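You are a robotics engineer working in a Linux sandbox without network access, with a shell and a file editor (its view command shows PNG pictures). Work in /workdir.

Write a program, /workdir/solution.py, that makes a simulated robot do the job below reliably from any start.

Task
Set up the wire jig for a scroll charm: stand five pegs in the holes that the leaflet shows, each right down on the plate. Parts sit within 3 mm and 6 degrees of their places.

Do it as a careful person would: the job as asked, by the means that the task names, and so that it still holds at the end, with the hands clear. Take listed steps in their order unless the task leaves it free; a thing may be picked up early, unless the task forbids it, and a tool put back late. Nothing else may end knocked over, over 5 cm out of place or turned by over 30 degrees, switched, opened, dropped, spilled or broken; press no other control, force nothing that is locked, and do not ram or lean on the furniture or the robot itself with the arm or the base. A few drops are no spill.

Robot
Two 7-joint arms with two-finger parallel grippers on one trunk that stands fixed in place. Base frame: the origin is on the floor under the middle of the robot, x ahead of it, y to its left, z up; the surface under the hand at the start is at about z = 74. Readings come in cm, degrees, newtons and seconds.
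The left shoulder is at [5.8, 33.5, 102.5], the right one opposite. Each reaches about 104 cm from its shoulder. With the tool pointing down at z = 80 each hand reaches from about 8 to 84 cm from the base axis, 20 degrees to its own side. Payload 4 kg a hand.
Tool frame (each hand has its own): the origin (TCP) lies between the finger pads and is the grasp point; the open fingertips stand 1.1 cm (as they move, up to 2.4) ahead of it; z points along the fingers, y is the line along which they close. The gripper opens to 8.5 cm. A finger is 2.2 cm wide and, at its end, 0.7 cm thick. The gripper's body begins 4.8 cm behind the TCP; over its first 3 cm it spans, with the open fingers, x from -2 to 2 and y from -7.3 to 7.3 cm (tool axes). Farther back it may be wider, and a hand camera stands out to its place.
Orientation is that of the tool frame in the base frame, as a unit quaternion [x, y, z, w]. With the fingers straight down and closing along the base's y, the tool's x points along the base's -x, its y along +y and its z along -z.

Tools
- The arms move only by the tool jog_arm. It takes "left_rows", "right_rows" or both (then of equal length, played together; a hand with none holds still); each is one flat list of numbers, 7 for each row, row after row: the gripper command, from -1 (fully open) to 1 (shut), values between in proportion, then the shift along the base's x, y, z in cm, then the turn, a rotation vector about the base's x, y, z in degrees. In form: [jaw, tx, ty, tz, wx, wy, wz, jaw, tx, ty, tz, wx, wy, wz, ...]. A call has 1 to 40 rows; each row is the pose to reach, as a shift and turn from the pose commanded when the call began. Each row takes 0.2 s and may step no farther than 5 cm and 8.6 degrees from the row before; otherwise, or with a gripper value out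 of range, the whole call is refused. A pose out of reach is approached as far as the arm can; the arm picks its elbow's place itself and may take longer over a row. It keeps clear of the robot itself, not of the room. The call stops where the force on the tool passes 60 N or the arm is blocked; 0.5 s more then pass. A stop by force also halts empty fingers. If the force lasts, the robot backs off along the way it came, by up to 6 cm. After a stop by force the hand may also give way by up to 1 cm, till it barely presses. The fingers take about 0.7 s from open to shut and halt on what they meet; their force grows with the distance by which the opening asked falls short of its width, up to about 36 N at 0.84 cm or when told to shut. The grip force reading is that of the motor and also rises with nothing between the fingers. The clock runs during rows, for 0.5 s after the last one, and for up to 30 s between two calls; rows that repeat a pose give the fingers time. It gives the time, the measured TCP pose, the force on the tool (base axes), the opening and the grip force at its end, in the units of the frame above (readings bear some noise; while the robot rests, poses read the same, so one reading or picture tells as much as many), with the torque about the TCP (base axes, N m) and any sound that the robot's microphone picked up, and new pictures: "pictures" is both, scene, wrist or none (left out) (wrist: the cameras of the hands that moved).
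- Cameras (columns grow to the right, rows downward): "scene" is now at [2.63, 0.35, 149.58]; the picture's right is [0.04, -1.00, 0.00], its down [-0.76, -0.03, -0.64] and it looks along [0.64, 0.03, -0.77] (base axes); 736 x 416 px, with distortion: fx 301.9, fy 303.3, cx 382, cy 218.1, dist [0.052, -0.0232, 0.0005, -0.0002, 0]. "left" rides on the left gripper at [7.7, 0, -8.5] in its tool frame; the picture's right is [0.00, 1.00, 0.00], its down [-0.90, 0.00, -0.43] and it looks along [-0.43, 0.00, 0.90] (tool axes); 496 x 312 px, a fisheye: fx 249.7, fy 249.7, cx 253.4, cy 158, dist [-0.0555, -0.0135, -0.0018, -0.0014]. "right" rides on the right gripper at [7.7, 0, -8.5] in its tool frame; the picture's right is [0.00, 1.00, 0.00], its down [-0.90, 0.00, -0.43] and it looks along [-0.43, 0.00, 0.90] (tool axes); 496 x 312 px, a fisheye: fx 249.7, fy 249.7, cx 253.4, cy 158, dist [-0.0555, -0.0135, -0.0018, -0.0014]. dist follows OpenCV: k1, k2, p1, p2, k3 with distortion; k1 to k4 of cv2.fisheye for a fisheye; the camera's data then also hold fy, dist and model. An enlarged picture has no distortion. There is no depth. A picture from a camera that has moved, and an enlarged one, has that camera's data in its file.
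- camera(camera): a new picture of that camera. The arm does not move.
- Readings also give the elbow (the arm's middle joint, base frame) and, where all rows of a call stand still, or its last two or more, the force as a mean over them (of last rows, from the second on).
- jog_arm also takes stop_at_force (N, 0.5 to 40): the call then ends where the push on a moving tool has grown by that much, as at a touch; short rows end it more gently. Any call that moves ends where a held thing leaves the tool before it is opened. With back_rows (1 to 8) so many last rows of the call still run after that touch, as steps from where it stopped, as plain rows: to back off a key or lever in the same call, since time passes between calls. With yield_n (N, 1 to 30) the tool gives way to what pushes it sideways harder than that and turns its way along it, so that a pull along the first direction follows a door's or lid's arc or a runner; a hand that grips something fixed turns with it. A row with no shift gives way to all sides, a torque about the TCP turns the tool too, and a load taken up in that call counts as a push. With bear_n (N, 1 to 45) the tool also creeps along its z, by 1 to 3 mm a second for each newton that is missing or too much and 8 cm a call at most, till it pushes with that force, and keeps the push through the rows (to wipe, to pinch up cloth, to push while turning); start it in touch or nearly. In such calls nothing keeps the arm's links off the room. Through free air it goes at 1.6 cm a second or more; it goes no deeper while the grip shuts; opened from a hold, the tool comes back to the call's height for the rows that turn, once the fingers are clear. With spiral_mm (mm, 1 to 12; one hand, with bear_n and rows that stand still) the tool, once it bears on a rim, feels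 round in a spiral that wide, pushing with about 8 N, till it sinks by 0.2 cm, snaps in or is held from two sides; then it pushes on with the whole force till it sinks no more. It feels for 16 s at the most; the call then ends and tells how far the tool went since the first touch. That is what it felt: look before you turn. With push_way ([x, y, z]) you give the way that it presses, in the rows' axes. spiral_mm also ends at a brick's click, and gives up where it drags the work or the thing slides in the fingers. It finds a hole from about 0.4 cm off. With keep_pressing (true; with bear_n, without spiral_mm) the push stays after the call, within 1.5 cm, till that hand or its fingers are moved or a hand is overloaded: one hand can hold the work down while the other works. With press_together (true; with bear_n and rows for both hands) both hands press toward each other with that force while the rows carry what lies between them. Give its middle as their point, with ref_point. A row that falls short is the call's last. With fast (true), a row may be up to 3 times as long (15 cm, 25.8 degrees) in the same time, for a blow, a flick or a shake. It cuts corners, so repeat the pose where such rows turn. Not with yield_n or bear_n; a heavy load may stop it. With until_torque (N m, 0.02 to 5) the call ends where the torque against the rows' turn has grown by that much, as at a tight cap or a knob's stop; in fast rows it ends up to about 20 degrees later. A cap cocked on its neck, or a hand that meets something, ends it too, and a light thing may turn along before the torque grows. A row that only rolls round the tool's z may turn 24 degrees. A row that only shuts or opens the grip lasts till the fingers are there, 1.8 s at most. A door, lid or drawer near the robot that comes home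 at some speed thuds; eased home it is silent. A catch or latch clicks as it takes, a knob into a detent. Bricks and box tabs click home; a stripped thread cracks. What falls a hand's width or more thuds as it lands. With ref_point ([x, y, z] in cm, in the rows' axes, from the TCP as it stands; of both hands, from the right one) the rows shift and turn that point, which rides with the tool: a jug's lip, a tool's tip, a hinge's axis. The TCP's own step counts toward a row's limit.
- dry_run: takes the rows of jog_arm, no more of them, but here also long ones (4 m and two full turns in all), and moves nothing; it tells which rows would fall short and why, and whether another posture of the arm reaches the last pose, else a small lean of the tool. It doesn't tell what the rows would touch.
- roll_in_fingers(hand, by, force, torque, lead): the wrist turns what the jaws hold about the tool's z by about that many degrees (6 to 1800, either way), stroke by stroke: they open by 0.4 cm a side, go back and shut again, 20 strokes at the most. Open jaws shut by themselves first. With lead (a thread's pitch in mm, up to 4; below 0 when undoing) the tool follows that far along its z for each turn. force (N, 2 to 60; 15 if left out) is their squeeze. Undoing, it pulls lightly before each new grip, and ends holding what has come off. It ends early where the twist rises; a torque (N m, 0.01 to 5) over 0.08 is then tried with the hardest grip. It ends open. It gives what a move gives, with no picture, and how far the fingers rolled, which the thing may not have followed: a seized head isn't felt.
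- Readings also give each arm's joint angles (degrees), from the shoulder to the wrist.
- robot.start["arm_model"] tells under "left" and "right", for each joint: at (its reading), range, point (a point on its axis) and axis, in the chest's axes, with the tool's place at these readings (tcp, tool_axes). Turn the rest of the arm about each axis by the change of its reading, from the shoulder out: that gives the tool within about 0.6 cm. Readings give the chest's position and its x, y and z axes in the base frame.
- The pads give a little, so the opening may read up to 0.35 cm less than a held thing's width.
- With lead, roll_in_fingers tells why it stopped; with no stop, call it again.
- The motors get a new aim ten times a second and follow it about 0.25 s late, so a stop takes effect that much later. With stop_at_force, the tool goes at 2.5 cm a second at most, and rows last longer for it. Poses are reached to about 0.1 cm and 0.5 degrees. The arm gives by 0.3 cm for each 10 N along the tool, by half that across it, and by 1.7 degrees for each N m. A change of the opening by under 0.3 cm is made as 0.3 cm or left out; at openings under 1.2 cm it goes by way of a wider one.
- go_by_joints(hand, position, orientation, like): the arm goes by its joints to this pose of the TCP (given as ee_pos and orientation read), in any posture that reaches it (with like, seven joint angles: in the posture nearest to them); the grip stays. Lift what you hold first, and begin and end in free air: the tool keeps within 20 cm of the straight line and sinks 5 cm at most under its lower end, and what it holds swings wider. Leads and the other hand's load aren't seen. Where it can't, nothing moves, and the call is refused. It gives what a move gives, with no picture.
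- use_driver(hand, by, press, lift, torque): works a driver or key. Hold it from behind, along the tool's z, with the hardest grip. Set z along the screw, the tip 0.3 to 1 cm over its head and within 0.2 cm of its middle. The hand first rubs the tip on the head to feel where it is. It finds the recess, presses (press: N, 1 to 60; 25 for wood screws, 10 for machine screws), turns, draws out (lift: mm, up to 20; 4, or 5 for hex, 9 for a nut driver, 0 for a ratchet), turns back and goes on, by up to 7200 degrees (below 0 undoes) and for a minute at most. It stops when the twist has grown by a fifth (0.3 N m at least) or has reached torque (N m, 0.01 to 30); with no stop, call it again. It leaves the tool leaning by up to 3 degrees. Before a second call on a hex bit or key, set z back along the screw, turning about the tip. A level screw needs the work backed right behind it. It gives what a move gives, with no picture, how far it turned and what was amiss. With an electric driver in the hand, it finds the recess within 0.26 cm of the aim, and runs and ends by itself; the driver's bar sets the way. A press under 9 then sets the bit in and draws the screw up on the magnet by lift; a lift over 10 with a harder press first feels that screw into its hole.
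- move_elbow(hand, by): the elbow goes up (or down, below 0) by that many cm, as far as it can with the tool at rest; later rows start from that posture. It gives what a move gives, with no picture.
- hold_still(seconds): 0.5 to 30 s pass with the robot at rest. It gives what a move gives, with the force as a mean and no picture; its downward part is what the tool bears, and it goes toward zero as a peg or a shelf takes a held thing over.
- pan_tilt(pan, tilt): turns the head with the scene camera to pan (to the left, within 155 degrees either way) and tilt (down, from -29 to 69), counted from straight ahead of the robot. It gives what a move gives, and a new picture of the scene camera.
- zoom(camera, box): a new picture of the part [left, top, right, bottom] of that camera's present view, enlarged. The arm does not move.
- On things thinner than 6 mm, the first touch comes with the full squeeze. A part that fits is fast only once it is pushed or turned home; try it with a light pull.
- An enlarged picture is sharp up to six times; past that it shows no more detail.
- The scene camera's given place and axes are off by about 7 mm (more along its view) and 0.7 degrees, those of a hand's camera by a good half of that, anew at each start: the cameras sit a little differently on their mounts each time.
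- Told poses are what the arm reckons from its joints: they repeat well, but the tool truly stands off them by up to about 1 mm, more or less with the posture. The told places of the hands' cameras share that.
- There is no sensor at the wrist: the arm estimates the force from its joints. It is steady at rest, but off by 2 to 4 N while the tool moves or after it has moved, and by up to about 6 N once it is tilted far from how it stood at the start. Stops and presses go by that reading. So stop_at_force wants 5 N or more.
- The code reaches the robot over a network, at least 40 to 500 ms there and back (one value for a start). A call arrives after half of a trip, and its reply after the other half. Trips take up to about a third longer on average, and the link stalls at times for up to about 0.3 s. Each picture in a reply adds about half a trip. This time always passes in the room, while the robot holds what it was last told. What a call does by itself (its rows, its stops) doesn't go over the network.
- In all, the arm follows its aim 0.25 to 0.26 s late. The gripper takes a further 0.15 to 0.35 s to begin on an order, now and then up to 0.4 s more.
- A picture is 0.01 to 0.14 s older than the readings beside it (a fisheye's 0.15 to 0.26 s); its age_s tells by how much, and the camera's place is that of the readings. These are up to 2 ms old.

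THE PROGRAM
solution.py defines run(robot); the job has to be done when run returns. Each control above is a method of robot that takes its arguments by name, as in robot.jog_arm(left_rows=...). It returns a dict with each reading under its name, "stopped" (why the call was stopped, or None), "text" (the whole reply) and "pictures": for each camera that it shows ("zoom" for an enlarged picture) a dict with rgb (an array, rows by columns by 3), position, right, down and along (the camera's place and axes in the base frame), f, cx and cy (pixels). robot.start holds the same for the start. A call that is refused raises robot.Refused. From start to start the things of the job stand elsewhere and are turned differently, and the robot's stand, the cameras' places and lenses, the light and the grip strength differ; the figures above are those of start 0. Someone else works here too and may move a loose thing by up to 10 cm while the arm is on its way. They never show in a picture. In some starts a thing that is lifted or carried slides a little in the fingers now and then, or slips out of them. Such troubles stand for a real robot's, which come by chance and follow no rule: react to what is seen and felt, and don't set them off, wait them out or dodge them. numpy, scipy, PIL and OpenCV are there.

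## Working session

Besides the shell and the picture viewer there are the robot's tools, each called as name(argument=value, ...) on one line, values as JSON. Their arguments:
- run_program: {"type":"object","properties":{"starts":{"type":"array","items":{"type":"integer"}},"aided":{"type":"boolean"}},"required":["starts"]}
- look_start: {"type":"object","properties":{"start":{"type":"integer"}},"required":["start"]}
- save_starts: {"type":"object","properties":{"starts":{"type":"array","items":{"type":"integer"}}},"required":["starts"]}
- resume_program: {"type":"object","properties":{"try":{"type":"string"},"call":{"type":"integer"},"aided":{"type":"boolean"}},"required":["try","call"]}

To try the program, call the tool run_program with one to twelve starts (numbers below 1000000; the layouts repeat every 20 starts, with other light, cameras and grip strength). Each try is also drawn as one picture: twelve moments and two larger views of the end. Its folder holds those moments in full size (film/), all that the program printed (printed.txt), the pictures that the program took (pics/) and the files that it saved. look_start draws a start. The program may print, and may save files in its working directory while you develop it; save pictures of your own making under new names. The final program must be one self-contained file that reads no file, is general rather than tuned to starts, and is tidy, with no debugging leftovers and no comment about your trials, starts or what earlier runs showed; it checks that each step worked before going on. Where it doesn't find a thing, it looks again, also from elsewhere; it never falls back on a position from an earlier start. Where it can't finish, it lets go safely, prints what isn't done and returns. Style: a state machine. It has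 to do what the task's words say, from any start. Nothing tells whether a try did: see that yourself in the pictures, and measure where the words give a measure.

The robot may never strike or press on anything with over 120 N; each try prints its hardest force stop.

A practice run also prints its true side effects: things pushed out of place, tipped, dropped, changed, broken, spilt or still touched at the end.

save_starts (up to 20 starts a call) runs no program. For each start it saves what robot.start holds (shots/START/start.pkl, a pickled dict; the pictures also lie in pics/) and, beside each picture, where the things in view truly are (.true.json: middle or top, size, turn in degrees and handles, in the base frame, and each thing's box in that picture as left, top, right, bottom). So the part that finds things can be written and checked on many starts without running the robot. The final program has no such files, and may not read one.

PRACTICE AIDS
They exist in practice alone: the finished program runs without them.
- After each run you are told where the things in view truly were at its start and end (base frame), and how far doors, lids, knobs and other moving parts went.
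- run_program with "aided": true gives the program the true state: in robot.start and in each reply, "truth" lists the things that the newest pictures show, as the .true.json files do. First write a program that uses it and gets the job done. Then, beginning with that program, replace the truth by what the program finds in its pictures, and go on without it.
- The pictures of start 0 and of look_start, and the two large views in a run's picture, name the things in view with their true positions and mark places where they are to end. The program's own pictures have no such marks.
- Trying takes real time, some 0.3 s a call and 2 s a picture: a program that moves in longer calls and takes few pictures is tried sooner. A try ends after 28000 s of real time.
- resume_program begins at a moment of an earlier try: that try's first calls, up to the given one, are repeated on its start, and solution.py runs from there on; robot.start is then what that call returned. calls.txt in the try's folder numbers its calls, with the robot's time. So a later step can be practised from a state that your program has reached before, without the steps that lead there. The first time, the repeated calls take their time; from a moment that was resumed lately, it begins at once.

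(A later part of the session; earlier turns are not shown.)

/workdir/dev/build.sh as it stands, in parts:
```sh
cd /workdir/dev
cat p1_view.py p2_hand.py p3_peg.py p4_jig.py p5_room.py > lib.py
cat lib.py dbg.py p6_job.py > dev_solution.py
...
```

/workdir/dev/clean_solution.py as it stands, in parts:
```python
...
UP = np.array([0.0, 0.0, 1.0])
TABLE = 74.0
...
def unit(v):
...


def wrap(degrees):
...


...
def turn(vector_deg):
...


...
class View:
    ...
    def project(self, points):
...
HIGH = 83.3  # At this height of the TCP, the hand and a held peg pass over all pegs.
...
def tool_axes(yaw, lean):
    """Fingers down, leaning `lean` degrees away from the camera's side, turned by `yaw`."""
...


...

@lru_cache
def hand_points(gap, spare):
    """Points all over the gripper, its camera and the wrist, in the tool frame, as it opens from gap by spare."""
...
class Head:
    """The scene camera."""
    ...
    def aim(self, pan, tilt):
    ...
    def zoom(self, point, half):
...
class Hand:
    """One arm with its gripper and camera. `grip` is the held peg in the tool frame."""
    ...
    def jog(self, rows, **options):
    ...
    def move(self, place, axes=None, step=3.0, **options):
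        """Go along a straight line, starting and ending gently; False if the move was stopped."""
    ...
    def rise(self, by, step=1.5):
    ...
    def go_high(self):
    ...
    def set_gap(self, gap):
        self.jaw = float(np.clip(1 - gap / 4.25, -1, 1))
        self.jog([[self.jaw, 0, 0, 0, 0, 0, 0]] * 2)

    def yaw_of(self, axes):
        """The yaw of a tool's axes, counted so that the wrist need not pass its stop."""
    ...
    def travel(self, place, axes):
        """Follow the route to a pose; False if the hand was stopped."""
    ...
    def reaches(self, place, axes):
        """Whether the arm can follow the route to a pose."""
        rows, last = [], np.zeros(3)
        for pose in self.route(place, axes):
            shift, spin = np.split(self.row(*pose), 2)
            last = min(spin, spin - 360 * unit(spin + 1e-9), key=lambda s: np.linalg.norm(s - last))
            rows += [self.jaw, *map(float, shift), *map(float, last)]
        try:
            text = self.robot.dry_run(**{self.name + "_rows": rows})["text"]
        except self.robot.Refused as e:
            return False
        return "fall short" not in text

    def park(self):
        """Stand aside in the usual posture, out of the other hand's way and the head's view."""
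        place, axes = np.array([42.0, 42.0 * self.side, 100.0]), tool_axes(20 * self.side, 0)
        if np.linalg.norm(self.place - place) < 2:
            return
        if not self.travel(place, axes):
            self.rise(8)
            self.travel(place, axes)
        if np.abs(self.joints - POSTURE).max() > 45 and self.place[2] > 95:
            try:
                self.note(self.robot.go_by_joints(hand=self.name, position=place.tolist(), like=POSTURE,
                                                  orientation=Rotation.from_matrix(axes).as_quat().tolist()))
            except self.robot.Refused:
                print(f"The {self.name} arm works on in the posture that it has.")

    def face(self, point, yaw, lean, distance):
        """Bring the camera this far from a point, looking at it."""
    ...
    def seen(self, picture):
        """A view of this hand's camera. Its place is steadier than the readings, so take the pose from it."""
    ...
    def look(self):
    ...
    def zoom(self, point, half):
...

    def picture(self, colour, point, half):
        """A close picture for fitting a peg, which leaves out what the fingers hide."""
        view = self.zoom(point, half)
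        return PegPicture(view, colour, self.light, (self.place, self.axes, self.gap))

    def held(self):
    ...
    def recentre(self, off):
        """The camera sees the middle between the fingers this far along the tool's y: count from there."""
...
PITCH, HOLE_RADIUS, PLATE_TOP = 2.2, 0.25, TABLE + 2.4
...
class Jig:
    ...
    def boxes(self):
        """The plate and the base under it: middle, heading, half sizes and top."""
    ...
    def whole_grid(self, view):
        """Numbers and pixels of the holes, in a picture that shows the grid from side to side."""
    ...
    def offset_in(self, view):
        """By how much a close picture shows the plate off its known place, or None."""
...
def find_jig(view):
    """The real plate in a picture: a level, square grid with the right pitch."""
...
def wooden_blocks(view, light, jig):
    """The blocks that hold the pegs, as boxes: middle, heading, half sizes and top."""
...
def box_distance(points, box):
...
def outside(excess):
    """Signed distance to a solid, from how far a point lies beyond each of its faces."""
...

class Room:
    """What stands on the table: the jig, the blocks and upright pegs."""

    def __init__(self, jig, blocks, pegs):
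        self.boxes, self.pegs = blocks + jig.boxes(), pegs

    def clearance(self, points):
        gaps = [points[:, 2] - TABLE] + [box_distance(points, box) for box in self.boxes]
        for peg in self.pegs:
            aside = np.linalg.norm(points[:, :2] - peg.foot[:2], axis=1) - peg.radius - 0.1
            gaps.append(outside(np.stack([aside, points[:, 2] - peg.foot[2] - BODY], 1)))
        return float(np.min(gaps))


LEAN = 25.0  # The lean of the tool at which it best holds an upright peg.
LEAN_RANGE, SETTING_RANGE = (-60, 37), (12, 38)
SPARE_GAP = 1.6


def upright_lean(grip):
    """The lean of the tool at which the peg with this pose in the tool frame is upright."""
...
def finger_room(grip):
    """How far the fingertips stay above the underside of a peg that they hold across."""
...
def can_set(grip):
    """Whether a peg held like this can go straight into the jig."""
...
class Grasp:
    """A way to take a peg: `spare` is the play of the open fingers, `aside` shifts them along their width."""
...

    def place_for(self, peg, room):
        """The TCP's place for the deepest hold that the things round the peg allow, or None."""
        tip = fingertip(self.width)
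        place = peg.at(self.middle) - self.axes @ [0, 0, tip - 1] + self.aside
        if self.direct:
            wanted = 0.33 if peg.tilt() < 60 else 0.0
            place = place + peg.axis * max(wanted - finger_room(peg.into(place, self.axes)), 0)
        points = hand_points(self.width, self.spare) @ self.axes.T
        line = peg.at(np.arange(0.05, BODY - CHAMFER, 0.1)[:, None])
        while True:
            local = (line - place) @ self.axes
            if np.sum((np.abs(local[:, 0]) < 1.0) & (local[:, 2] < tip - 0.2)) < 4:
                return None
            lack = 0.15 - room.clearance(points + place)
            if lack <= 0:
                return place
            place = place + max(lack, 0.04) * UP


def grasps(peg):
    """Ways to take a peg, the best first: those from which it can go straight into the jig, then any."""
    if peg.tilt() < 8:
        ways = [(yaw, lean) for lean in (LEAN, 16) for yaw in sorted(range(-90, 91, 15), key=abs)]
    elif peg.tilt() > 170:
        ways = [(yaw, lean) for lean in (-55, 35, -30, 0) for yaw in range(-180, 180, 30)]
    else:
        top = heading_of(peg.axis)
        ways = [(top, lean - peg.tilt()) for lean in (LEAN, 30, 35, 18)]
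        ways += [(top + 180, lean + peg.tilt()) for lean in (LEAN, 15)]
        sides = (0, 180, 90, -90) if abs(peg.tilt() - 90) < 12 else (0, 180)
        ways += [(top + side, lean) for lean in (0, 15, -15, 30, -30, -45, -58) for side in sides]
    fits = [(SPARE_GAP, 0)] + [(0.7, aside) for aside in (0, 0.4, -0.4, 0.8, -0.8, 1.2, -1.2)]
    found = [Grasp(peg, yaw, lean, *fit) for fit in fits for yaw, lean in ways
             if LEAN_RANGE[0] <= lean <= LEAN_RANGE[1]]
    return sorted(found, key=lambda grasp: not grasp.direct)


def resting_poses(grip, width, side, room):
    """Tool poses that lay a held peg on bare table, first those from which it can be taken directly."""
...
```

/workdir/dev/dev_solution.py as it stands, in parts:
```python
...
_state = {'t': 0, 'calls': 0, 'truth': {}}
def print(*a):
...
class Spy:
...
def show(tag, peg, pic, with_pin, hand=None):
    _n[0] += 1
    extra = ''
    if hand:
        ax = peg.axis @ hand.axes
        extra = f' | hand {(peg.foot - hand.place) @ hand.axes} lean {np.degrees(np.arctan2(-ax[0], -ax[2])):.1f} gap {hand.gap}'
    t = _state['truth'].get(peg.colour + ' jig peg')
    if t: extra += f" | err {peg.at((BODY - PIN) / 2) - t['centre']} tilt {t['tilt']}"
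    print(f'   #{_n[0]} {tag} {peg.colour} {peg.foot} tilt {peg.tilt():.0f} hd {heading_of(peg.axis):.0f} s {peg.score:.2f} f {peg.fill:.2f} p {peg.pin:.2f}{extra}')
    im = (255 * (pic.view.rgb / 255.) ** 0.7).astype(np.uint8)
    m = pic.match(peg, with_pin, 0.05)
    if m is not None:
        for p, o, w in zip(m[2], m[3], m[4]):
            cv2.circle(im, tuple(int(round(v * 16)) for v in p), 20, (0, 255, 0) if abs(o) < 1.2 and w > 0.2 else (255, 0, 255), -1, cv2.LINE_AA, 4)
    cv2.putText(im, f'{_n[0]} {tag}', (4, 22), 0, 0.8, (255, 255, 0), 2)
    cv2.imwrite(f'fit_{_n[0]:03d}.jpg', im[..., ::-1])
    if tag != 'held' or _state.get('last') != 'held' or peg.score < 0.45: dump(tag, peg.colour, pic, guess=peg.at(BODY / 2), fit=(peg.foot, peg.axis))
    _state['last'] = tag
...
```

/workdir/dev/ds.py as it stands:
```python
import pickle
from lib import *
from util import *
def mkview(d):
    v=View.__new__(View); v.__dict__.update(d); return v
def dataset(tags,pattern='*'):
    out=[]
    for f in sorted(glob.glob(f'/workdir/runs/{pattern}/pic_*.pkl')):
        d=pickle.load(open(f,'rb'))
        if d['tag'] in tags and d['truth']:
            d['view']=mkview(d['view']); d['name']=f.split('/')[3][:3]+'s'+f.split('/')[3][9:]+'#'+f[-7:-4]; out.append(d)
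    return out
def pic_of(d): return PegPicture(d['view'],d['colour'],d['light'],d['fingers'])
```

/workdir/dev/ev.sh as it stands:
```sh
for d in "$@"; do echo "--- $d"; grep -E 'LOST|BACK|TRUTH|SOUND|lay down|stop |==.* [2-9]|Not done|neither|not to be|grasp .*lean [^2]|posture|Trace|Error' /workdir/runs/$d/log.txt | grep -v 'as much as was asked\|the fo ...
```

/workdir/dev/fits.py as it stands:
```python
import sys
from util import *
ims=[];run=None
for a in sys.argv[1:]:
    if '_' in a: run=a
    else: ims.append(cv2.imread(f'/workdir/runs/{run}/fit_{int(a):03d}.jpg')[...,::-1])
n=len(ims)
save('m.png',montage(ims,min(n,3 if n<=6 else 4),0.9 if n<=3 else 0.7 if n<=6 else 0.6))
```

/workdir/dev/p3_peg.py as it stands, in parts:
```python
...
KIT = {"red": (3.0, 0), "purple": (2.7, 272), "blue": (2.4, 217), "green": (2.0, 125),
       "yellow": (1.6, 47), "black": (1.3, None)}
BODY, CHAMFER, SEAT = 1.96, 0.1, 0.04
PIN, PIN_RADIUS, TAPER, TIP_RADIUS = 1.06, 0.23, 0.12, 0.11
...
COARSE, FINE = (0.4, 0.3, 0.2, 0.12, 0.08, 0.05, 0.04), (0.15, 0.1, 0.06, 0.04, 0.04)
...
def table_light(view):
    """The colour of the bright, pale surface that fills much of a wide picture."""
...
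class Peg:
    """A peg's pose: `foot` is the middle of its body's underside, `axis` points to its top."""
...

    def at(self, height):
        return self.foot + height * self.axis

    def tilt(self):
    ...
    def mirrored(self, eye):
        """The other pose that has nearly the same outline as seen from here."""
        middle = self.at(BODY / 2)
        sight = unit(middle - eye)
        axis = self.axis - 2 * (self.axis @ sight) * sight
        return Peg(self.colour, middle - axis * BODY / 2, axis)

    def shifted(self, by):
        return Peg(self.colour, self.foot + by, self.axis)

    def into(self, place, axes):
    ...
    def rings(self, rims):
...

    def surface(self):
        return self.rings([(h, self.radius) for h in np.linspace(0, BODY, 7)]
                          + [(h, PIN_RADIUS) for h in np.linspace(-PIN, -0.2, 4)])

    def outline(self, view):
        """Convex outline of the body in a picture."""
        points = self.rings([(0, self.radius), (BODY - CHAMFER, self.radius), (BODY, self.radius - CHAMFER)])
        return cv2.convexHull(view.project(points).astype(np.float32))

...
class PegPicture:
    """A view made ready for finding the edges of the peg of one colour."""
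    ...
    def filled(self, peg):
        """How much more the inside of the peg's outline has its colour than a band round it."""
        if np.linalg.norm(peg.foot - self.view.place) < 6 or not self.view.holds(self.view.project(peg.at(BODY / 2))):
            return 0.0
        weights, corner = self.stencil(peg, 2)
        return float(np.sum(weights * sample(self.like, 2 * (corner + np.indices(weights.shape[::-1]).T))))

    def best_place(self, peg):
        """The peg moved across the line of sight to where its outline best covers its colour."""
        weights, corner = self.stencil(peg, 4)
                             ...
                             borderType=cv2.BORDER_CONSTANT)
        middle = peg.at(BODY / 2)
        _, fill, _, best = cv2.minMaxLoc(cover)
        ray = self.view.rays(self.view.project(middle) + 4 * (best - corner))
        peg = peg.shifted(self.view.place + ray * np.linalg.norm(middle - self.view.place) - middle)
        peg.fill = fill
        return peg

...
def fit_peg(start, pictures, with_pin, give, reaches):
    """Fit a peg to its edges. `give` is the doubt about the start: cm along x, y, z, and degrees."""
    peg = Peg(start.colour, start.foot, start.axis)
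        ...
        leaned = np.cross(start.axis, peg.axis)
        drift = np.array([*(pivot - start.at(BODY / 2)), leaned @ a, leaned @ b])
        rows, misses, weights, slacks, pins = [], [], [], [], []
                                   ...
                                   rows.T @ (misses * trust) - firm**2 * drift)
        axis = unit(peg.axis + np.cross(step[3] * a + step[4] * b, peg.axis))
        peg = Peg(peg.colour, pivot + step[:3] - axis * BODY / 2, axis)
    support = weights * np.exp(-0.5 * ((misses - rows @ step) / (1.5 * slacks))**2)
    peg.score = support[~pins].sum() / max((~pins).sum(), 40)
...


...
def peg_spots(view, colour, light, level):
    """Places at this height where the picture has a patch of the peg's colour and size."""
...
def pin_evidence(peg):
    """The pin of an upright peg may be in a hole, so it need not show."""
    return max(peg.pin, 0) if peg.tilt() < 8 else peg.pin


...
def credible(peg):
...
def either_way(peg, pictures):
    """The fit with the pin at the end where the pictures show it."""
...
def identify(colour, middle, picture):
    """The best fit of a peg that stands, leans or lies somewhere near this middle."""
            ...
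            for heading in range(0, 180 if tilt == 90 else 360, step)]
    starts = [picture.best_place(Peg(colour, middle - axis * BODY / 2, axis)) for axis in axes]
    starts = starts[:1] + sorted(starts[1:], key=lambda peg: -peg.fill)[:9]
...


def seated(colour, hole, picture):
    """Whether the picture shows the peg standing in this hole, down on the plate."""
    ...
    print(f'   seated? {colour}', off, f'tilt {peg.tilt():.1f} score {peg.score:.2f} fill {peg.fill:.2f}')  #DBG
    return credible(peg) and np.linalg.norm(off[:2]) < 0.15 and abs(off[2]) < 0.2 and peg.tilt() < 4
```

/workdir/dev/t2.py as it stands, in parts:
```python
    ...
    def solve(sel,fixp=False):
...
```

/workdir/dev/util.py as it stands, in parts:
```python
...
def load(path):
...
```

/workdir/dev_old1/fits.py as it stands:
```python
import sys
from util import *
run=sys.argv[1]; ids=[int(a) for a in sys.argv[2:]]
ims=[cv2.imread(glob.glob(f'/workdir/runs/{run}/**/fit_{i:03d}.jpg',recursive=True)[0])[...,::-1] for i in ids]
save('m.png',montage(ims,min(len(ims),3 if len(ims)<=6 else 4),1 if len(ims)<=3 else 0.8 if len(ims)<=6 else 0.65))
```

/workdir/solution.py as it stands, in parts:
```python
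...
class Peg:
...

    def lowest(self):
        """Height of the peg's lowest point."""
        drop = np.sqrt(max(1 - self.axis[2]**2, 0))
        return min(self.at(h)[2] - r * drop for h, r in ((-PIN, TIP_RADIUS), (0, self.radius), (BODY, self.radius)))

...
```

```bash
cd /workdir/dev; cat > t16.py <<'E'
from ds import *
np.set_printoptions(precision=2,suppress=True)
for tag in ('near','between','held'):
    R=[]
    for d in dataset((tag,)):
        pic=pic_of(d); p0=Peg(d['colour'],*d['fit']); wp=tag=='held' or p0.tilt()>8
        p=fit_peg(p0,[pic],wp,(0.5,0.5,0.5,10),FINE)
        i=identify(d['colour'],p0.at(BODY/2),pic)
        e=either_way(p,[pic])
        ang=np.degrees(np.arccos(np.clip(i.axis@p.axis,-1,1)))
        R.append((p.score,p.fill,p.pin,np.linalg.norm(i.at(1)-p.at(1)),ang,e.axis@p.axis))
        if ang>10 or e.axis@p.axis<0.9: print(tag,d['name'],d['colour'],np.array(R[-1]),'ident',round(i.score,2),round(i.fill,2),round(i.pin,2),d['truth']['tilt'],round(p.tilt()),round(i.tilt()))
    print(tag,len(R),'\n',np.percentile(R,[0,10,50,90,100],axis=0))
E
python3 t16.py; python3 -c "
import json,glob
d=json.load(open(glob.glob('/workdir/shots/0/pics/*scene.true.json')[0]))
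for t in (d if isinstance(d,list) else d['things']): print({k:v for k,v in t.items() if k not in('box',)})" | cut -c1-170
```

```text
near 016s12#023 black [  0.     0.    -0.2    3.11 171.15  -1.  ] ident 0.05 0.34 0.0 90 90 90
near 016s13#023 black [ 0.1   0.06 -0.15  3.37 12.24  1.  ] ident 0.7 0.85 0.0 90 80 91
near 016s18#020 black [ 0.01  0.06  0.01  3.57 25.05  1.  ] ident 0.0 0.0 0.0 90 91 66
near 41 
 [[  0.     0.    -0.2    0.     0.    -1.  ]
 [  0.39   0.83   0.     0.     0.     1.  ]
 [  0.54   0.92   0.     0.     0.02   1.  ]
 [  0.59   0.97   0.51   0.48   7.72   1.  ]
 [  0.62   0.98   0.65   3.57 171.15   1.  ]]
between 34 
 [[0.35 0.63 0.   0.   0.   1.  ]
 [0.38 0.76 0.   0.   0.   1.  ]
 [0.5  0.85 0.   0.   0.   1.  ]
 [0.63 0.95 0.3  0.01 0.04 1.  ]
 [0.75 0.95 0.52 0.08 0.25 1.  ]]
held 016s14#038 black [ 0.54  0.72  0.66  0.33 11.16  1.  ] ident 0.38 0.75 0.24 90 90 101
held 33 
 [[ 0.49  0.59 -0.09  0.    0.    1.  ]
 [ 0.52  0.67 -0.02  0.    0.    1.  ]
 [ 0.6   0.74  0.19  0.    0.    1.  ]
 [ 0.74  0.9   0.33  0.01  0.1   1.  ]
 [ 0.78  0.94  0.66  0.33 11.16  1.  ]]
{'name': 'red jig peg', 'centre': [61.6, -32.8, 76.3], 'size': [3.0, 3.0, 3.0], 'yaw': -107.0, 'tilt': 0, 'foot_top_z': [74.7, 77.8]}
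{'name': 'blue jig peg', 'centre': [65.8, 25.7, 76.3], 'size': [2.4, 2.4, 3.0], 'yaw': -120.0, 'tilt': 0, 'foot_top_z': [74.7, 77.8]}
{'name': 'green jig peg', 'centre': [65.1, -21.3, 76.3], 'size': [2.0, 2.0, 3.0], 'yaw': -107.0, 'tilt': 0, 'foot_top_z': [74.7, 77.8]}
{'name': 'yellow jig peg', 'centre': [68.8, 30.9, 76.3], 'size': [1.6, 1.6, 3.0], 'yaw': -120.0, 'tilt': 0, 'foot_top_z': [74.7, 77.8]}
{'name': 'black jig peg', 'centre': [62.8, 20.5, 76.3], 'size': [1.3, 1.3, 3.0], 'yaw': -120.0, 'tilt': 0, 'foot_top_z': [74.7, 77.8]}
{'name': 'purple jig peg', 'centre': [63.3, -27.0, 76.3], 'size': [2.7, 2.7, 3.0], 'yaw': -107.0, 'tilt': 0, 'foot_top_z': [74.7, 77.8]}
{'name': 'peg block', 'centre': [63.3, -27.0, 74.9], 'size': [18.0, 5.0, 1.8], 'yaw': -107.0, 'tilt': 0, 'foot_top_z': [74.0, 75.8]}
{'name': 'peg block', 'centre': [65.8, 25.7, 74.9], 'size': [18.0, 5.0, 1.8], 'yaw': -120.0, 'tilt': 0, 'foot_top_z': [74.0, 75.8]}
```

```bash
cd /workdir/dev; python3 fits.py 016_start12 23 016_start13 23 016_start18 20 016_start14 38; python3 -c "
import json,glob
d=json.load(open(glob.glob('/workdir/shots/0/pics/*scene.true.json')[0]))
print([t['name'] for t in (d if isinstance(d,list) else d['things'])])"; grep -h -B3 -A3 '#23 near' /workdir/runs/016_start12/log.txt /workdir/runs/016_start13/log.txt | cut -c1-170;  grep -h -B3 -A3 '#20 near' /workdir/runs/016_start18/log.txt | cut -c1-170
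```

```text
['red jig peg', 'blue jig peg', 'green jig peg', 'yellow jig peg', 'black jig peg', 'purple jig peg', 'peg block', 'peg block']
[123|154]    dry left yaw 22 lean -58 [75.34 16.12 76.34]  row 2, 3 (row 2: joint 4 at its end (1 is at the shoulder); short by 5.2 cm and 47.0 degrees; no clear posture 
[124|154]    dry right yaw 22 lean -58 [75.34 16.12 76.34] : row 2, 3 (row 2: joint 6 at its end (1 is at the shoulder); short by 35.7 cm and 37.0 degrees; no clear postu
[125|154]    grasp left yaw 22 lean 0 direct False endwise False spare 1.6 [0. 0. 0.] [73.83 15.51 76.53]
[128|159]    #23 near black [72.93 15.14 74.56] tilt 90 hd 22 s 0.00 f 0.00 | err [-8.56 -0.09 -0.14] tilt 90
[128|159]    BACK OFF
[129|160] == black 3
[131|165]    blocks [[66.0, -22.7], [68.1, 26.7]] spots [[81.2, 15.1]]
--
[135|210]    dry right yaw -106 lean -0 [74.32 -2.75 78.9 ] : row 4, 5 (row 4: joint 4 at its end (1 is at the shoulder); short by 2.2 cm and 0.0 degrees; no clear postur
[136|210]    dry left yaw 254 lean -0 [74.32 -2.75 78.9 ]  row 6, 7 (row 6: the arm would meet the other arm; short by 12.2 cm and 0.0 degrees; no clear posture reaches t
[137|210]    grasp right yaw -16 lean 15 direct False endwise False spare 1.6 [0. 0. 0.] [74.48 -2.8  79.13]
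[140|221]    #23 near black [74.1  -2.43 76.78] tilt 82 hd -16 s 0.07 f 0.06 | err [ 3.42 -0.15 -0.26] tilt 90
[140|221]    BACK OFF
[141|223] == black 3
[143|229]    blocks [[60.8, -26.5], [60.7, 23.9]] spots [[72.8, -2.4]]
[110|142]    blocks [[68.8, -26.0], [70.8, 26.0]] spots [[71.6, 2.7]]
[113|148]    #19 seen black [70.56  1.75 77.3 ] tilt 90 hd 79 s 0.45 f 0.82 | err [-0.16 -0.11  0.2 ] tilt 90
[114|148]    grasp left yaw 79 lean -55 direct True endwise False spare 1.6 [0. 0. 0.] [71.04  4.29 78.81]
[119|158]    #20 near black [70.52  1.6  77.39] tilt 91 hd 79 s 0.03 f 0.05 | err [-2.59  5.04  0.28] tilt 90
[119|158]    BACK OFF
[120|160] == black 3
[122|165]    blocks [[68.8, -26.0], [70.8, 26.0]] spots [[73.9, -2.4]]
```

View /workdir/pics/m.png

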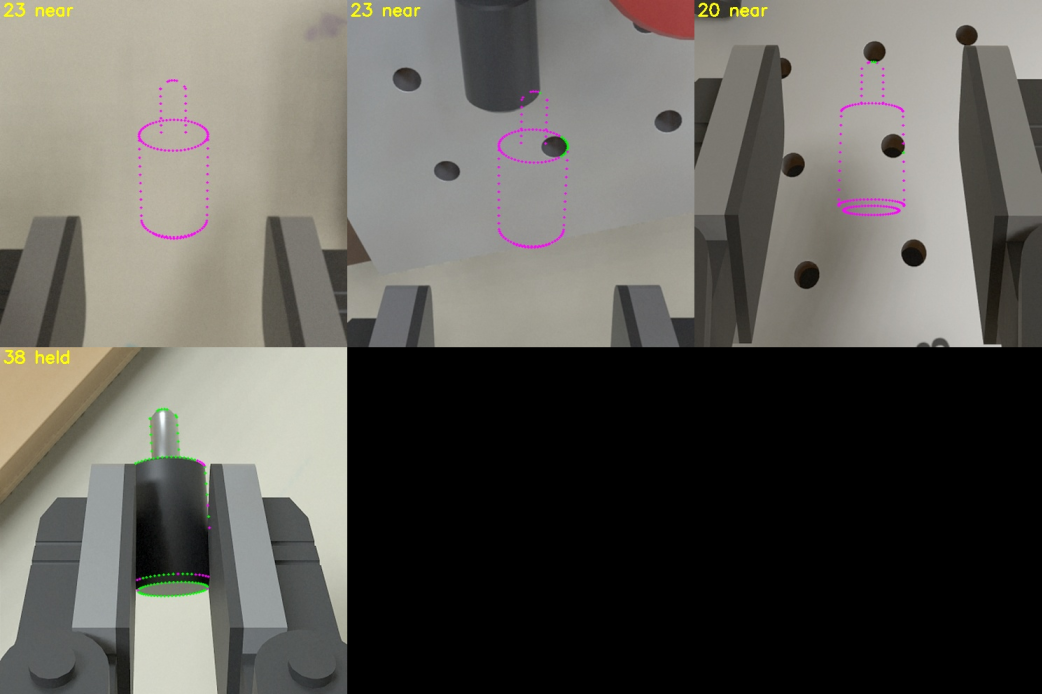

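```bash
cd /workdir/dev; python3 - <<'E'
s=open('p3_peg.py').read()
old=s[s.index('    def surface(self):'):s.index('    def outline(self, view):')]
s=s.replace(old,'''    def lowest(self):
        return self.rings([(-PIN, TIP_RADIUS), (0, self.radius), (BODY, self.radius)])[:, 2].min()

''')
s=s.replace('''    def at(self, height):
        return self.foot + height * self.axis
''','''    @staticmethod
    def around(colour, middle, axis):
        return Peg(colour, middle - unit(axis) * BODY / 2, axis)

    def at(self, height):
        return self.foot + height * self.axis

    def middle(self):
        return self.at(BODY / 2)
''')
s=s.replace('''        middle = self.at(BODY / 2)
        sight = unit(middle - eye)
        axis = self.axis - 2 * (self.axis @ sight) * sight
        return Peg(self.colour, middle - axis * BODY / 2, axis)

    def shifted(self, by):
        return Peg(self.colour, self.foot + by, self.axis)
''','''        sight = unit(self.middle() - eye)
        return Peg.around(self.colour, self.middle(), self.axis - 2 * (self.axis @ sight) * sight)
''')
s=s.replace('''        middle = peg.at(BODY / 2)
        _, fill, _, best = cv2.minMaxLoc(cover)
        ray = self.view.rays(self.view.project(middle) + 4 * (best - corner))
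        peg = peg.shifted(self.view.place + ray * np.linalg.norm(middle - self.view.place) - middle)
''','''        _, fill, _, best = cv2.minMaxLoc(cover)
        ray = self.view.rays(self.view.project(peg.middle()) + 4 * (best - corner))
        peg = Peg.around(peg.colour, self.view.place + ray * np.linalg.norm(peg.middle() - self.view.place), peg.axis)
''')
s=s.replace('''        axis = unit(peg.axis + np.cross(step[3] * a + step[4] * b, peg.axis))
        peg = Peg(peg.colour, pivot + step[:3] - axis * BODY / 2, axis)
''','''        peg = Peg.around(peg.colour, pivot + step[:3], peg.axis + np.cross(step[3] * a + step[4] * b, peg.axis))
''')
s=s.replace("picture.best_place(Peg(colour, middle - axis * BODY / 2, axis))","picture.best_place(Peg.around(colour, middle, axis))")
s=s.replace("peg.at(BODY / 2)","peg.middle()").replace("start.at(BODY / 2)","start.middle()")
s=s.replace('''def seated(colour, hole, picture):''','''def combine(pictures, fits):
    """One fit to several pictures, from the fit that each of them gives alone."""
    rays = [unit(fit.middle() - picture.view.place) for picture, fit in zip(pictures, fits)]
    weights = [np.eye(3) - 0.98 * np.outer(ray, ray) for ray in rays]
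    middle = np.linalg.solve(sum(weights), sum(weight @ fit.middle() for weight, fit in zip(weights, fits)))
    joint = [fit_peg(Peg.around(fit.colour, middle, fit.axis), pictures, False, (1, 1, 1, 8), COARSE[2:])
             for fit in fits]
    return max((either_way(peg, pictures) for peg in joint), key=merit)


def seated(colour, hole, picture):''')
s=s.replace('''    return credible(peg) and np.linalg.norm(off[:2]) < 0.15 and abs(off[2]) < 0.2 and peg.tilt() < 4''',
'''    return (credible(peg) and np.linalg.norm(off[:2]) < 0.15 and abs(off[2]) < 0.2 and peg.tilt() < 4
            and either_way(peg, [picture]).tilt() < 90)''')
s=s.replace("return max(peg.pin, 0) if peg.tilt() < 8 else peg.pin","return max(peg.pin, 0.03) if peg.tilt() < 8 else peg.pin")
open('p3_peg.py','w').write(s)

s=open('p5_room.py').read()
old=s[s.index('class Room:'):s.index('LEAN = 25.0')]
s=s.replace(old,'''class Room:
    """What is on the table: boxes (the jig and the blocks) and pegs."""

    def __init__(self, boxes, pegs):
        self.boxes, self.pegs = boxes, pegs

    def without(self, peg):
        return Room(self.boxes, [other for other in self.pegs if other is not peg])

    def clearance(self, points):
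        gaps = [points[:, 2] - TABLE] + [box_distance(points, box) for box in self.boxes]
        for peg in self.pegs:
            off = points - peg.middle()
            aside = np.linalg.norm(np.cross(off, peg.axis), axis=1) - peg.radius - 0.1
            gaps.append(outside(np.stack([aside, np.abs(off @ peg.axis) - BODY / 2], 1)))
        return float(np.min(gaps))


''')
s=s.replace('''    def place_for(self, peg, room):''','''    def place_for(self, peg, room, margin=0.15):''')
s=s.replace("lack = 0.15 - room.clearance","lack = margin - room.clearance")
s=s.replace('''    found = [Grasp(peg, yaw, lean, *fit) for fit in fits for yaw, lean in ways
             if LEAN_RANGE[0] <= lean <= LEAN_RANGE[1]]
    return sorted(found, key=lambda grasp: not grasp.direct)
''','''    return [Grasp(peg, yaw, lean, *fit) for fit in fits for yaw, lean in ways if LEAN_RANGE[0] <= lean <= LEAN_RANGE[1]]
''')
s=s.replace('"""Ways to take a peg, the best first: those from which it can go straight into the jig, then any."""','"""Ways to take a peg, the most comfortable first."""')
s=s.replace("peg.at(BODY / 2)","peg.middle()")
open('p5_room.py','w').write(s)
E
cat > p6_job.py <<'E'


WORK_AREA, BEHIND = np.array([66.0, 0.0, TABLE]), np.array([88.0, 0.0, TABLE + 11])
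HEAD_POSES = ((0, 45), (0, 36), (14, 42), (-14, 42))
LOOK_YAWS = ((-30, 0), (25, -10), (-5, 30))
ATTEMPTS, MISSES, FAULTS = 9, 4, 6
RELEASE_GAP = 1.0


class Job:
    """The state machine: each state is a method that returns the next one."""

    def __init__(self, robot):
        self.robot = robot
        self.head = Head(robot)
        self.hands = [Hand(robot, "left"), Hand(robot, "right")]
        self.hand = self.hands[0]
        self.holes = {}
        self.standing = set()
        self.attempts = dict.fromkeys(KIT, 0)
        self.last_seen = {}
        self.room = None
        self.faults = 0

    def take(self, hand):
        """Work with this hand, the other one standing aside."""
        for other in self.hands:
            if other is not hand:
                other.park()
        self.hand = hand or self.hand
        return hand

    def outlooks(self, point, lean):
        """Cameras that look at a point, one after the other: the head in several poses, then the hands."""
        self.take(None)
        for pan, tilt in HEAD_POSES:
            self.head.aim(pan, tilt)
            yield self.head
        for hand in self.hands:
            self.take(hand).face(point, -10 * hand.side, lean, 45)
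            hand.light = table_light(hand.look())
            yield hand

    def hole(self, colour):
        return self.hand.jig.holes(self.holes[colour])

    def look_down(self, place, which):
        """Bring the camera over a place on the table, from the first or the second side of this attempt."""
        yaw = LOOK_YAWS[(self.attempts[self.colour] - 1) % len(LOOK_YAWS)][which]
        self.hand.face(np.minimum(place, [80, np.inf, np.inf]), yaw * self.hand.side, 15, 22)

    def sight(self, middle, within):
        """Add a close picture to what is known of the peg; False if the peg isn't within that range of the middle."""
        picture = self.hand.picture(self.colour, middle, 3.8)
        fit = identify(self.colour, middle, picture)
        show('seen', fit, picture, fit.tilt() > 8)  #DBG
        if not credible(fit) or np.linalg.norm(fit.middle() - middle) > within:
            return False
        self.sights.append((picture, fit))
        self.peg = combine(*zip(*self.sights))
        if len(self.sights) > 1: show('both', self.peg, picture, self.peg.tilt() > 8)  #DBG
        return credible(self.peg) and TABLE - 1.2 < self.peg.lowest() < PLATE_TOP + BODY + 1.2

    def plan(self, room):
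        """A free grasp and its place, for the hand that is then at work; if possible one that fits the jig."""
        hands, ways = sorted(self.hands, key=lambda hand: hand is not self.hand), grasps(self.peg)
        for direct in (True, False):
            for hand in hands:
                too_far = set()
                for grasp in ways:
                    if grasp.direct != direct or grasp.attitude in too_far:
                        continue
                    place = grasp.place_for(self.peg, room)
                    if place is None:
                        continue
                    if self.take(hand).reaches(place, grasp.axes):
                        return grasp, place
                    too_far.add(grasp.attitude)
        return None

    def holding(self):
        return self.hand.gap > self.grasp.width - 0.6

    def track(self):
        """Measure how the peg sits in the fingers now; False if it has left them."""
        hand = self.hand
        if not self.holding():
            return False
        picture = hand.picture(self.colour, hand.held().at(0.7), 2.7)
        held = hand.held()
        peg = fit_peg(held, [picture], True, (0.5, 0.5, 0.5, 10), FINE)
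        if peg.score < 0.48 or np.linalg.norm(peg.at(-PIN) - held.at(-PIN)) > 0.08:
            print(f'   multi-start: score {peg.score:.2f} moved', peg.at(-PIN) - held.at(-PIN))  #DBG
            slid = [Peg.around(self.colour, held.middle() + hand.axes @ [x, 0, z], turn(hand.axes[:, 1] * a) @ held.axis)
                    for a in (0, -25, 25) for x, z in ((0, 0), (0, 0.5), (0.5, 0.3), (-0.5, 0.3))]
            peg = max(peg, *(fit_peg(start, [picture], True, (1, 1, 1, 20), COARSE) for start in slid), key=merit)
        if not credible(peg):
            peg = max(peg, identify(self.colour, held.middle(), picture), key=merit)
        if peg.pin < 0 and either_way(peg, [picture]).axis @ peg.axis < 0:
            print('   FLIPPED in hand')  #DBG
            peg = either_way(peg, [picture])
        show('held', peg, picture, True, hand)  #DBG
        if credible(peg):
            hand.grip = peg.into(hand.place, hand.axes)
        if peg.score > 0.48 and not self.grasp.endwise:
            hand.recentre(np.clip(hand.grip.middle()[1], -0.2, 0.2))
        return True

    def inserted(self):
        off = self.hand.held().foot - self.target
        print('   INSERT', off)  #DBG
        return off[2] < 0.6 and np.linalg.norm(off[:2]) < 0.4

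    def withdraw(self):
        """Rise from the peg that is no longer held."""
        self.last_seen[self.colour] = self.hand.held()
        self.hand.grip = None
        self.hand.go_high()

    # States

    def locate_jig(self):
        for camera in self.outlooks(WORK_AREA, 15):
            for half in (45, 30):
                self.jig = find_jig(camera.zoom(WORK_AREA, half))
                if self.jig:
                    return self.read_leaflet
        print("The jig was not found.")
        return self.finish

    def read_leaflet(self):
        for camera in self.outlooks(BEHIND, 40):
            holes, ordered = read_leaflet(camera, BEHIND)
            self.holes = holes or self.holes
            if ordered:
                break
        print(self.holes, ordered)  #DBG
        if not self.holes:
            print("The leaflet could not be read.")
        return self.calibrate if self.holes else self.finish

    def calibrate(self):
        """See the holes from several sides, which tells where each camera sits and where the plate is."""
        for hand in self.hands:
            self.take(hand)
            sights = []
            for yaw, lean, distance in ((25, 20, 24), (0, 5, 24), (-30, 20, 24), (0, 33, 20),
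                                        (12, 12, 28), (-15, 25, 28), (0, 18, 20)):
                hand.face(self.jig.middle, -yaw * hand.side, lean, distance)
                if not sights:
                    hand.light = table_light(hand.look())
                view = hand.zoom(self.jig.middle, 7.5)
                grid = self.jig.whole_grid(view)
                sights += [(view, *grid)] if grid else []
                if len(sights) >= 4:
                    mount, jig, error = calibrate(sights, self.jig)
                    print(hand.name, len(sights), mount, jig.middle, f'{jig.heading:.2f} {error:.2f}')  #DBG
                    if error < 2:
                        hand.mount, hand.jig, self.jig = mount, jig, jig
                        break
            if not hand.jig:
                print(f"The {hand.name} hand's camera does not make out the jig's holes.")
                return self.finish
        self.take(None)
        self.head.aim(*HEAD_POSES[0])
        view = self.head.zoom(self.jig.middle, 25)
        grid = self.jig.whole_grid(view)
        if grid:
            self.head.mount = calibrate([(view, *grid)], self.jig, jig_known=True)[0]
        return self.next_peg

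    def next_peg(self):
        to_do = [c for c in self.holes if c not in self.standing and self.attempts[c] < ATTEMPTS]
        if not to_do:
            return self.finish
        self.colour, self.in_the_way = to_do[0], False
        return self.survey

    def survey(self):
        """See with the head where the blocks and the other pegs are, and where this peg may be."""
        self.attempts[self.colour] += 1
        print('==', self.colour, self.attempts[self.colour])  #DBG
        self.take(None)
        view, light = self.head.zoom(WORK_AREA, 45), self.head.light
        blocks = wooden_blocks(view, light, self.jig)

        def off_blocks(spot):
            return min([box_distance(spot - 2 * UP, box) for box in blocks], default=np.inf)

        pegs = []
        for colour in KIT:
            if colour in self.last_seen:
                pegs.append(self.last_seen[colour])
            else:
                spots = peg_spots(view, colour, light, TABLE + 2.8)
                pegs += [Peg(colour, spot - UP) for spot in spots if off_blocks(spot) < 1]
        self.room = Room(blocks + self.jig.boxes(), [peg for peg in pegs if peg.colour != self.colour])
        last = [self.last_seen[self.colour].middle()] if self.colour in self.last_seen else []
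        spots = peg_spots(view, self.colour, light, TABLE + 2)
        spots.sort(key=lambda spot: np.linalg.norm(spot - last[0]) if last else off_blocks(spot))
        print('   blocks', [b[0].round(1).tolist() for b in blocks], 'spots', [s[:2].round(1).tolist() for s in spots])  #DBG
        self.places = spots[:3] + last + [np.array([x, y, TABLE + 1]) for y in (0, 16, -16, 32, -32) for x in (57, 76)]
        return self.search

    def search(self):
        """Look for the peg with a hand's camera, at the likeliest places first, then all over the table."""
        if not self.places:
            print(f"The {self.colour} peg is not to be seen.")
            self.attempts[self.colour] += 2
            return self.next_peg
        place = self.places.pop(0)
        hand = self.take(self.hands[int(place[1] < 0)])
        self.look_down(place, 0)
        spots = peg_spots(hand.look(), self.colour, hand.light, TABLE + 2)
        for spot in sorted(spots, key=lambda spot: np.linalg.norm(spot - place))[:3]:
            self.sights = []
            if np.linalg.norm(spot - place) < 14 and self.sight(spot, 5):
                return self.measure
        return self.search

    def measure(self):
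        """See the peg from a second side, which tells how far away it is and at which end its pin is."""
        self.look_down(self.peg.middle(), 1)
        if not self.sight(self.peg.middle(), 1.8):
            return self.search
        self.last_seen[self.colour] = self.peg
        return self.approach

    def approach(self):
        """Bring the open fingers over the peg."""
        plan = self.plan(self.room)
        if not plan:
            return self.make_room
        self.grasp, place = plan
        grasp, hand = self.grasp, self.hand  #DBG
        print(f'   grasp {hand.name} yaw {wrap(grasp.attitude[0]):.0f} lean {grasp.attitude[1]:.0f} direct {grasp.direct} endwise {grasp.endwise} spare {grasp.spare}', grasp.aside, place)  #DBG
        self.hand.jaw = jaw_for(self.grasp.width + self.grasp.spare)
        return self.descend if self.hand.travel(place + 3.5 * UP, self.grasp.axes) else self.back_off

    def make_room(self):
        """The peg is hemmed in: first take away a neighbour. One that stands in the jig goes back there later."""
        for other in sorted(self.room.pegs, key=lambda other: np.linalg.norm(other.foot - self.peg.foot))[:3]:
            if other.colour in self.holes and self.attempts[other.colour] < ATTEMPTS and self.plan(self.room.without(other)):
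                print('   MAKE ROOM', other.colour)  #DBG
                self.colour, self.in_the_way = other.colour, other.colour in self.standing
                self.holes[self.colour] = self.holes.pop(self.colour)
                return self.survey
        print(f"The {self.colour} peg lies where neither hand can take it.")
        self.attempts[self.colour] += 2
        return self.next_peg

    def descend(self):
        """Check from close by that the peg is still there, and lower the fingers round it."""
        hand, planned = self.hand, self.peg
        if not self.sight(planned.middle(), 1.2):
            return self.back_off
        place = self.grasp.place_for(self.peg, self.room, margin=0.1)
        if place is None or self.peg.axis @ planned.axis < 0.97:
            print('   REPLAN')  #DBG
            hand.go_high()
            return self.approach if len(self.sights) < 5 else self.next_peg
        if not hand.move(place, self.grasp.axes, step=0.5, stop_at_force=8):
            if hand.place[2] > place[2] + 0.4:
                return self.back_off
            hand.rise(0.15)
        return self.close

    def close(self):
        """Shut the fingers, once the peg is seen between them."""
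        hand, with_pin = self.hand, self.peg.tilt() > 8
        picture = hand.picture(self.colour, self.peg.at(0.8), 2.8)
        peg = fit_peg(self.peg, [picture], with_pin, (0.3, 0.3, 0.3, 5), COARSE[2:])
        show('between', peg, picture, with_pin, hand)  #DBG
        if not credible(peg):
            return self.back_off
        self.standing.discard(self.colour)
        hand.set_gap(0)
        if not -0.5 < hand.gap - self.grasp.width < 0.2:
            hand.set_gap(self.grasp.width + self.grasp.spare)
            return self.back_off
        hand.grip = peg.into(hand.place, hand.axes)
        hand.grip.foot[1] -= hand.grip.at(self.grasp.middle)[1]
        return self.lift

    def lift(self):
        self.hand.rise(1.5, step=0.6)
        if not self.holding():
            return self.lost
        self.hand.go_high()
        self.misses = 0
        return self.carry if self.track() else self.lost

    def carry(self):
        """Bring the peg upright over its hole, by a yaw at which the fingers keep clear of the other pegs."""
        hand, hole = self.hand, self.hole(self.colour)
        if self.in_the_way or not can_set(hand.grip):
            return self.lay_down
        points = hand_points(self.grasp.width, RELEASE_GAP)
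        room = Room(hand.jig.boxes(), self.room.pegs)
        for margin in (0.3, 0.1):
            for yaw in sorted(range(-90, 91, 15), key=abs):
                axes = tool_axes(yaw, upright_lean(hand.grip))
                place = hole - axes @ hand.grip.foot
                raised = points @ axes.T + place + max(0.35 - finger_room(hand.grip), 0) * UP
                if room.clearance(raised) > margin and hand.reaches(place, axes):
                    print(f'   set yaw {yaw} lean {upright_lean(hand.grip):.0f} room {finger_room(hand.grip):.2f} clear {room.clearance(raised):.2f}')  #DBG
                    hand.travel(np.array([*place[:2], max(HIGH, place[2] + PIN + BODY + 0.5)]), axes)
                    return self.align if self.track() else self.lost
        return self.lay_down

    def align(self):
        """Bring the pin's tip just over the hole, measuring both with the same camera.

        The arm ignores tiny steps, so each correction goes together with a change of height."""
        hand, hole = self.hand, self.hole(self.colour)
        for hover in (0.3, 0.65, 0.3, 0.65, 0.3):
            if hand.held().tilt() > 4 or not can_set(hand.grip):
                return self.retry
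            hand.move(hand.place + hole + hover * UP - hand.held().at(-PIN), step=1.0)
            offset = hand.jig.offset_in(hand.zoom(self.hole(self.colour), 6))
            self.target = hole = hole if offset is None else self.hole(self.colour) + offset
            if not self.track():
                return self.lost
            miss = hole - hand.held().at(-PIN)
            print('   offset', offset, 'miss', miss)  #DBG
            if np.linalg.norm(miss[:2]) < 0.07:
                break
        return self.insert

    def insert(self):
        """Lower the peg until it touches."""
        hand = self.hand
        x, y, _ = self.target - hand.held().at(-PIN)
        depth = hand.held().foot[2] - self.target[2] + 0.3
        hand.jog([[hand.jaw, x, y, -down, 0, 0, 0] for down in np.linspace(0.15, depth, 12)], stop_at_force=7)
        if not self.track():
            return self.lost
        return self.release if self.inserted() else self.feel

    def feel(self):
        """The pin stands on the plate: feel round for the hole."""
        hand = self.hand
        if np.linalg.norm((hand.held().at(-PIN) - self.target)[:2]) > 0.35:
            return self.retry
        hand.jog([[hand.jaw, 0, 0, 0, 0, 0, 0]] * 2, bear_n=8, spiral_mm=4, push_way=[0, 0, -1])
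        if not self.track():
            return self.lost
        return self.release if self.inserted() else self.retry

    def retry(self):
        """Rise and aim anew; after several misses, get a new grip."""
        self.misses += 1
        self.hand.go_high()
        if not self.track():
            return self.lost
        return self.carry if self.misses < MISSES else self.lay_down

    def release(self):
        self.hand.set_gap(self.grasp.width + RELEASE_GAP)
        self.withdraw()
        self.standing.add(self.colour)
        return self.inspect

    def inspect(self):
        """Check that every peg that has been set stands in its hole, down on the plate."""
        hand = self.hand
        hand.face(hand.jig.middle, 0, 15, 22)
        plate = hand.zoom(hand.jig.middle, 7.5)
        offset = hand.jig.offset_in(plate)
        for colour in [colour for colour in self.holes if colour in self.standing]:
            hole = self.hole(colour) + (0 if offset is None else offset)
            self.last_seen[colour] = Peg(colour, self.hole(colour))
            if not (seated(colour, hole, hand.prepared(plate, colour))
                    or seated(colour, hole, hand.picture(colour, hole + UP, 3))):
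                self.standing.remove(colour)
        return self.next_peg

    def lay_down(self):
        """Lay the peg on bare table, from where it can be taken with a better grip."""
        hand = self.hand
        hand.go_high()
        poses = resting_poses(hand.grip, self.grasp.width, hand.side, self.room)
        below = (hand.place + (TABLE - hand.held().lowest()) * UP, hand.axes)
        place, axes = next((pose for pose in poses if hand.reaches(*pose)), below)
        print('   lay down', place, hand.yaw_of(axes), np.degrees(np.arctan2(-axes[2, 0], -axes[2, 2])))  #DBG
        hand.travel(np.array([*place[:2], HIGH]), axes)
        if not self.holding():
            return self.lost
        hand.move(place - 0.15 * UP, step=0.5, stop_at_force=6)
        hand.set_gap(self.grasp.width + SPARE_GAP)
        self.withdraw()
        return self.next_peg

    def lost(self):
        """The peg has left the fingers: it has to be found again."""
        print('   LOST', self.hand.held().foot)  #DBG
        self.withdraw()
        return self.next_peg

    def back_off(self):
        print('   BACK OFF')  #DBG
        self.hand.go_high()
        return self.next_peg

    def recover(self):
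        """After a refused call: put down what is held and take the work up again, unless it keeps happening."""
        self.faults += 1
        if self.faults > FAULTS:
            return self.report
        if self.hand.grip:
            return self.lay_down
        if self.faults > FAULTS // 2:
            return self.finish
        return self.back_off if self.room else self.locate_jig

    def finish(self):
        self.take(None)
        return self.report

    def report(self):
        missing = [colour for colour in self.holes if colour not in self.standing]
        if missing or not self.holes:
            print("Not done. Pegs that do not stand in the jig:", ", ".join(missing) or "all five")
        else:
            print("All five pegs stand in their holes.")


def run(robot):
    robot = Spy(robot)  #DBG
    job = Job(robot)
    state = job.locate_jig
    while state:
        try:
            state = state()
        except robot.Refused as refusal:
            print("A call was refused:", refusal)
            state = job.recover
E
python3 - <<'E'
s=open('/workdir/dev/p2_hand.py').read()
s=s.replace('''@lru_cache
def hand_points''','''def jaw_for(gap):
    return float(np.clip(1 - gap / 4.25, -1, 1))


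@lru_cache
def hand_points''')
s=s.replace("self.jaw = float(np.clip(1 - gap / 4.25, -1, 1))","self.jaw = jaw_for(gap)")
s=s.replace('''    def picture(self, colour, point, half):
        """A close picture for fitting a peg, which leaves out what the fingers hide."""
        view = self.zoom(point, half)
        return PegPicture(view, colour, self.light, (self.place, self.axes, self.gap))
''','''    def prepared(self, view, colour):
        """A view just taken, made ready for fitting a peg, leaving out what the fingers hide."""
        return PegPicture(view, colour, self.light, (self.place, self.axes, self.gap))

    def picture(self, colour, point, half):
        return self.prepared(self.zoom(point, half), colour)
''')
s=s.replace('''        except self.robot.Refused as e:
            print('   dry refused', e)  #DBG
''','''        except self.robot.Refused:
            print('   dry refused')  #DBG
''')
open('/workdir/dev/p2_hand.py','w').write(s)
s=open('/workdir/dev/dbg.py').read()
s=s.replace("if tag != 'held' or _state.get('last') != 'held' or peg.score < 0.45:","if tag != 'both' and (tag != 'held' or _state.get('last') != 'held' or peg.score < 0.45):")
open('/workdir/dev/dbg.py','w').write(s)
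E
sed -i 's/LOST|BACK/LOST|BACK|REPLAN|MAKE|FLIP|refused/' ev.sh
bash build.sh; python3 -m pyflakes clean_solution.py 2>&1 | head; cat dev_solution.py drop.py > ../solution.py; python3 -c "import ast;ast.parse(open('/workdir/solution.py').read())"; du -sh /workdir/runs; df -h /workdir | tail -1
```

```text
python3.13: No module named pyflakes
1.1G	/workdir/runs
/dev/vda        252G  2.5G   79G   4% /
```

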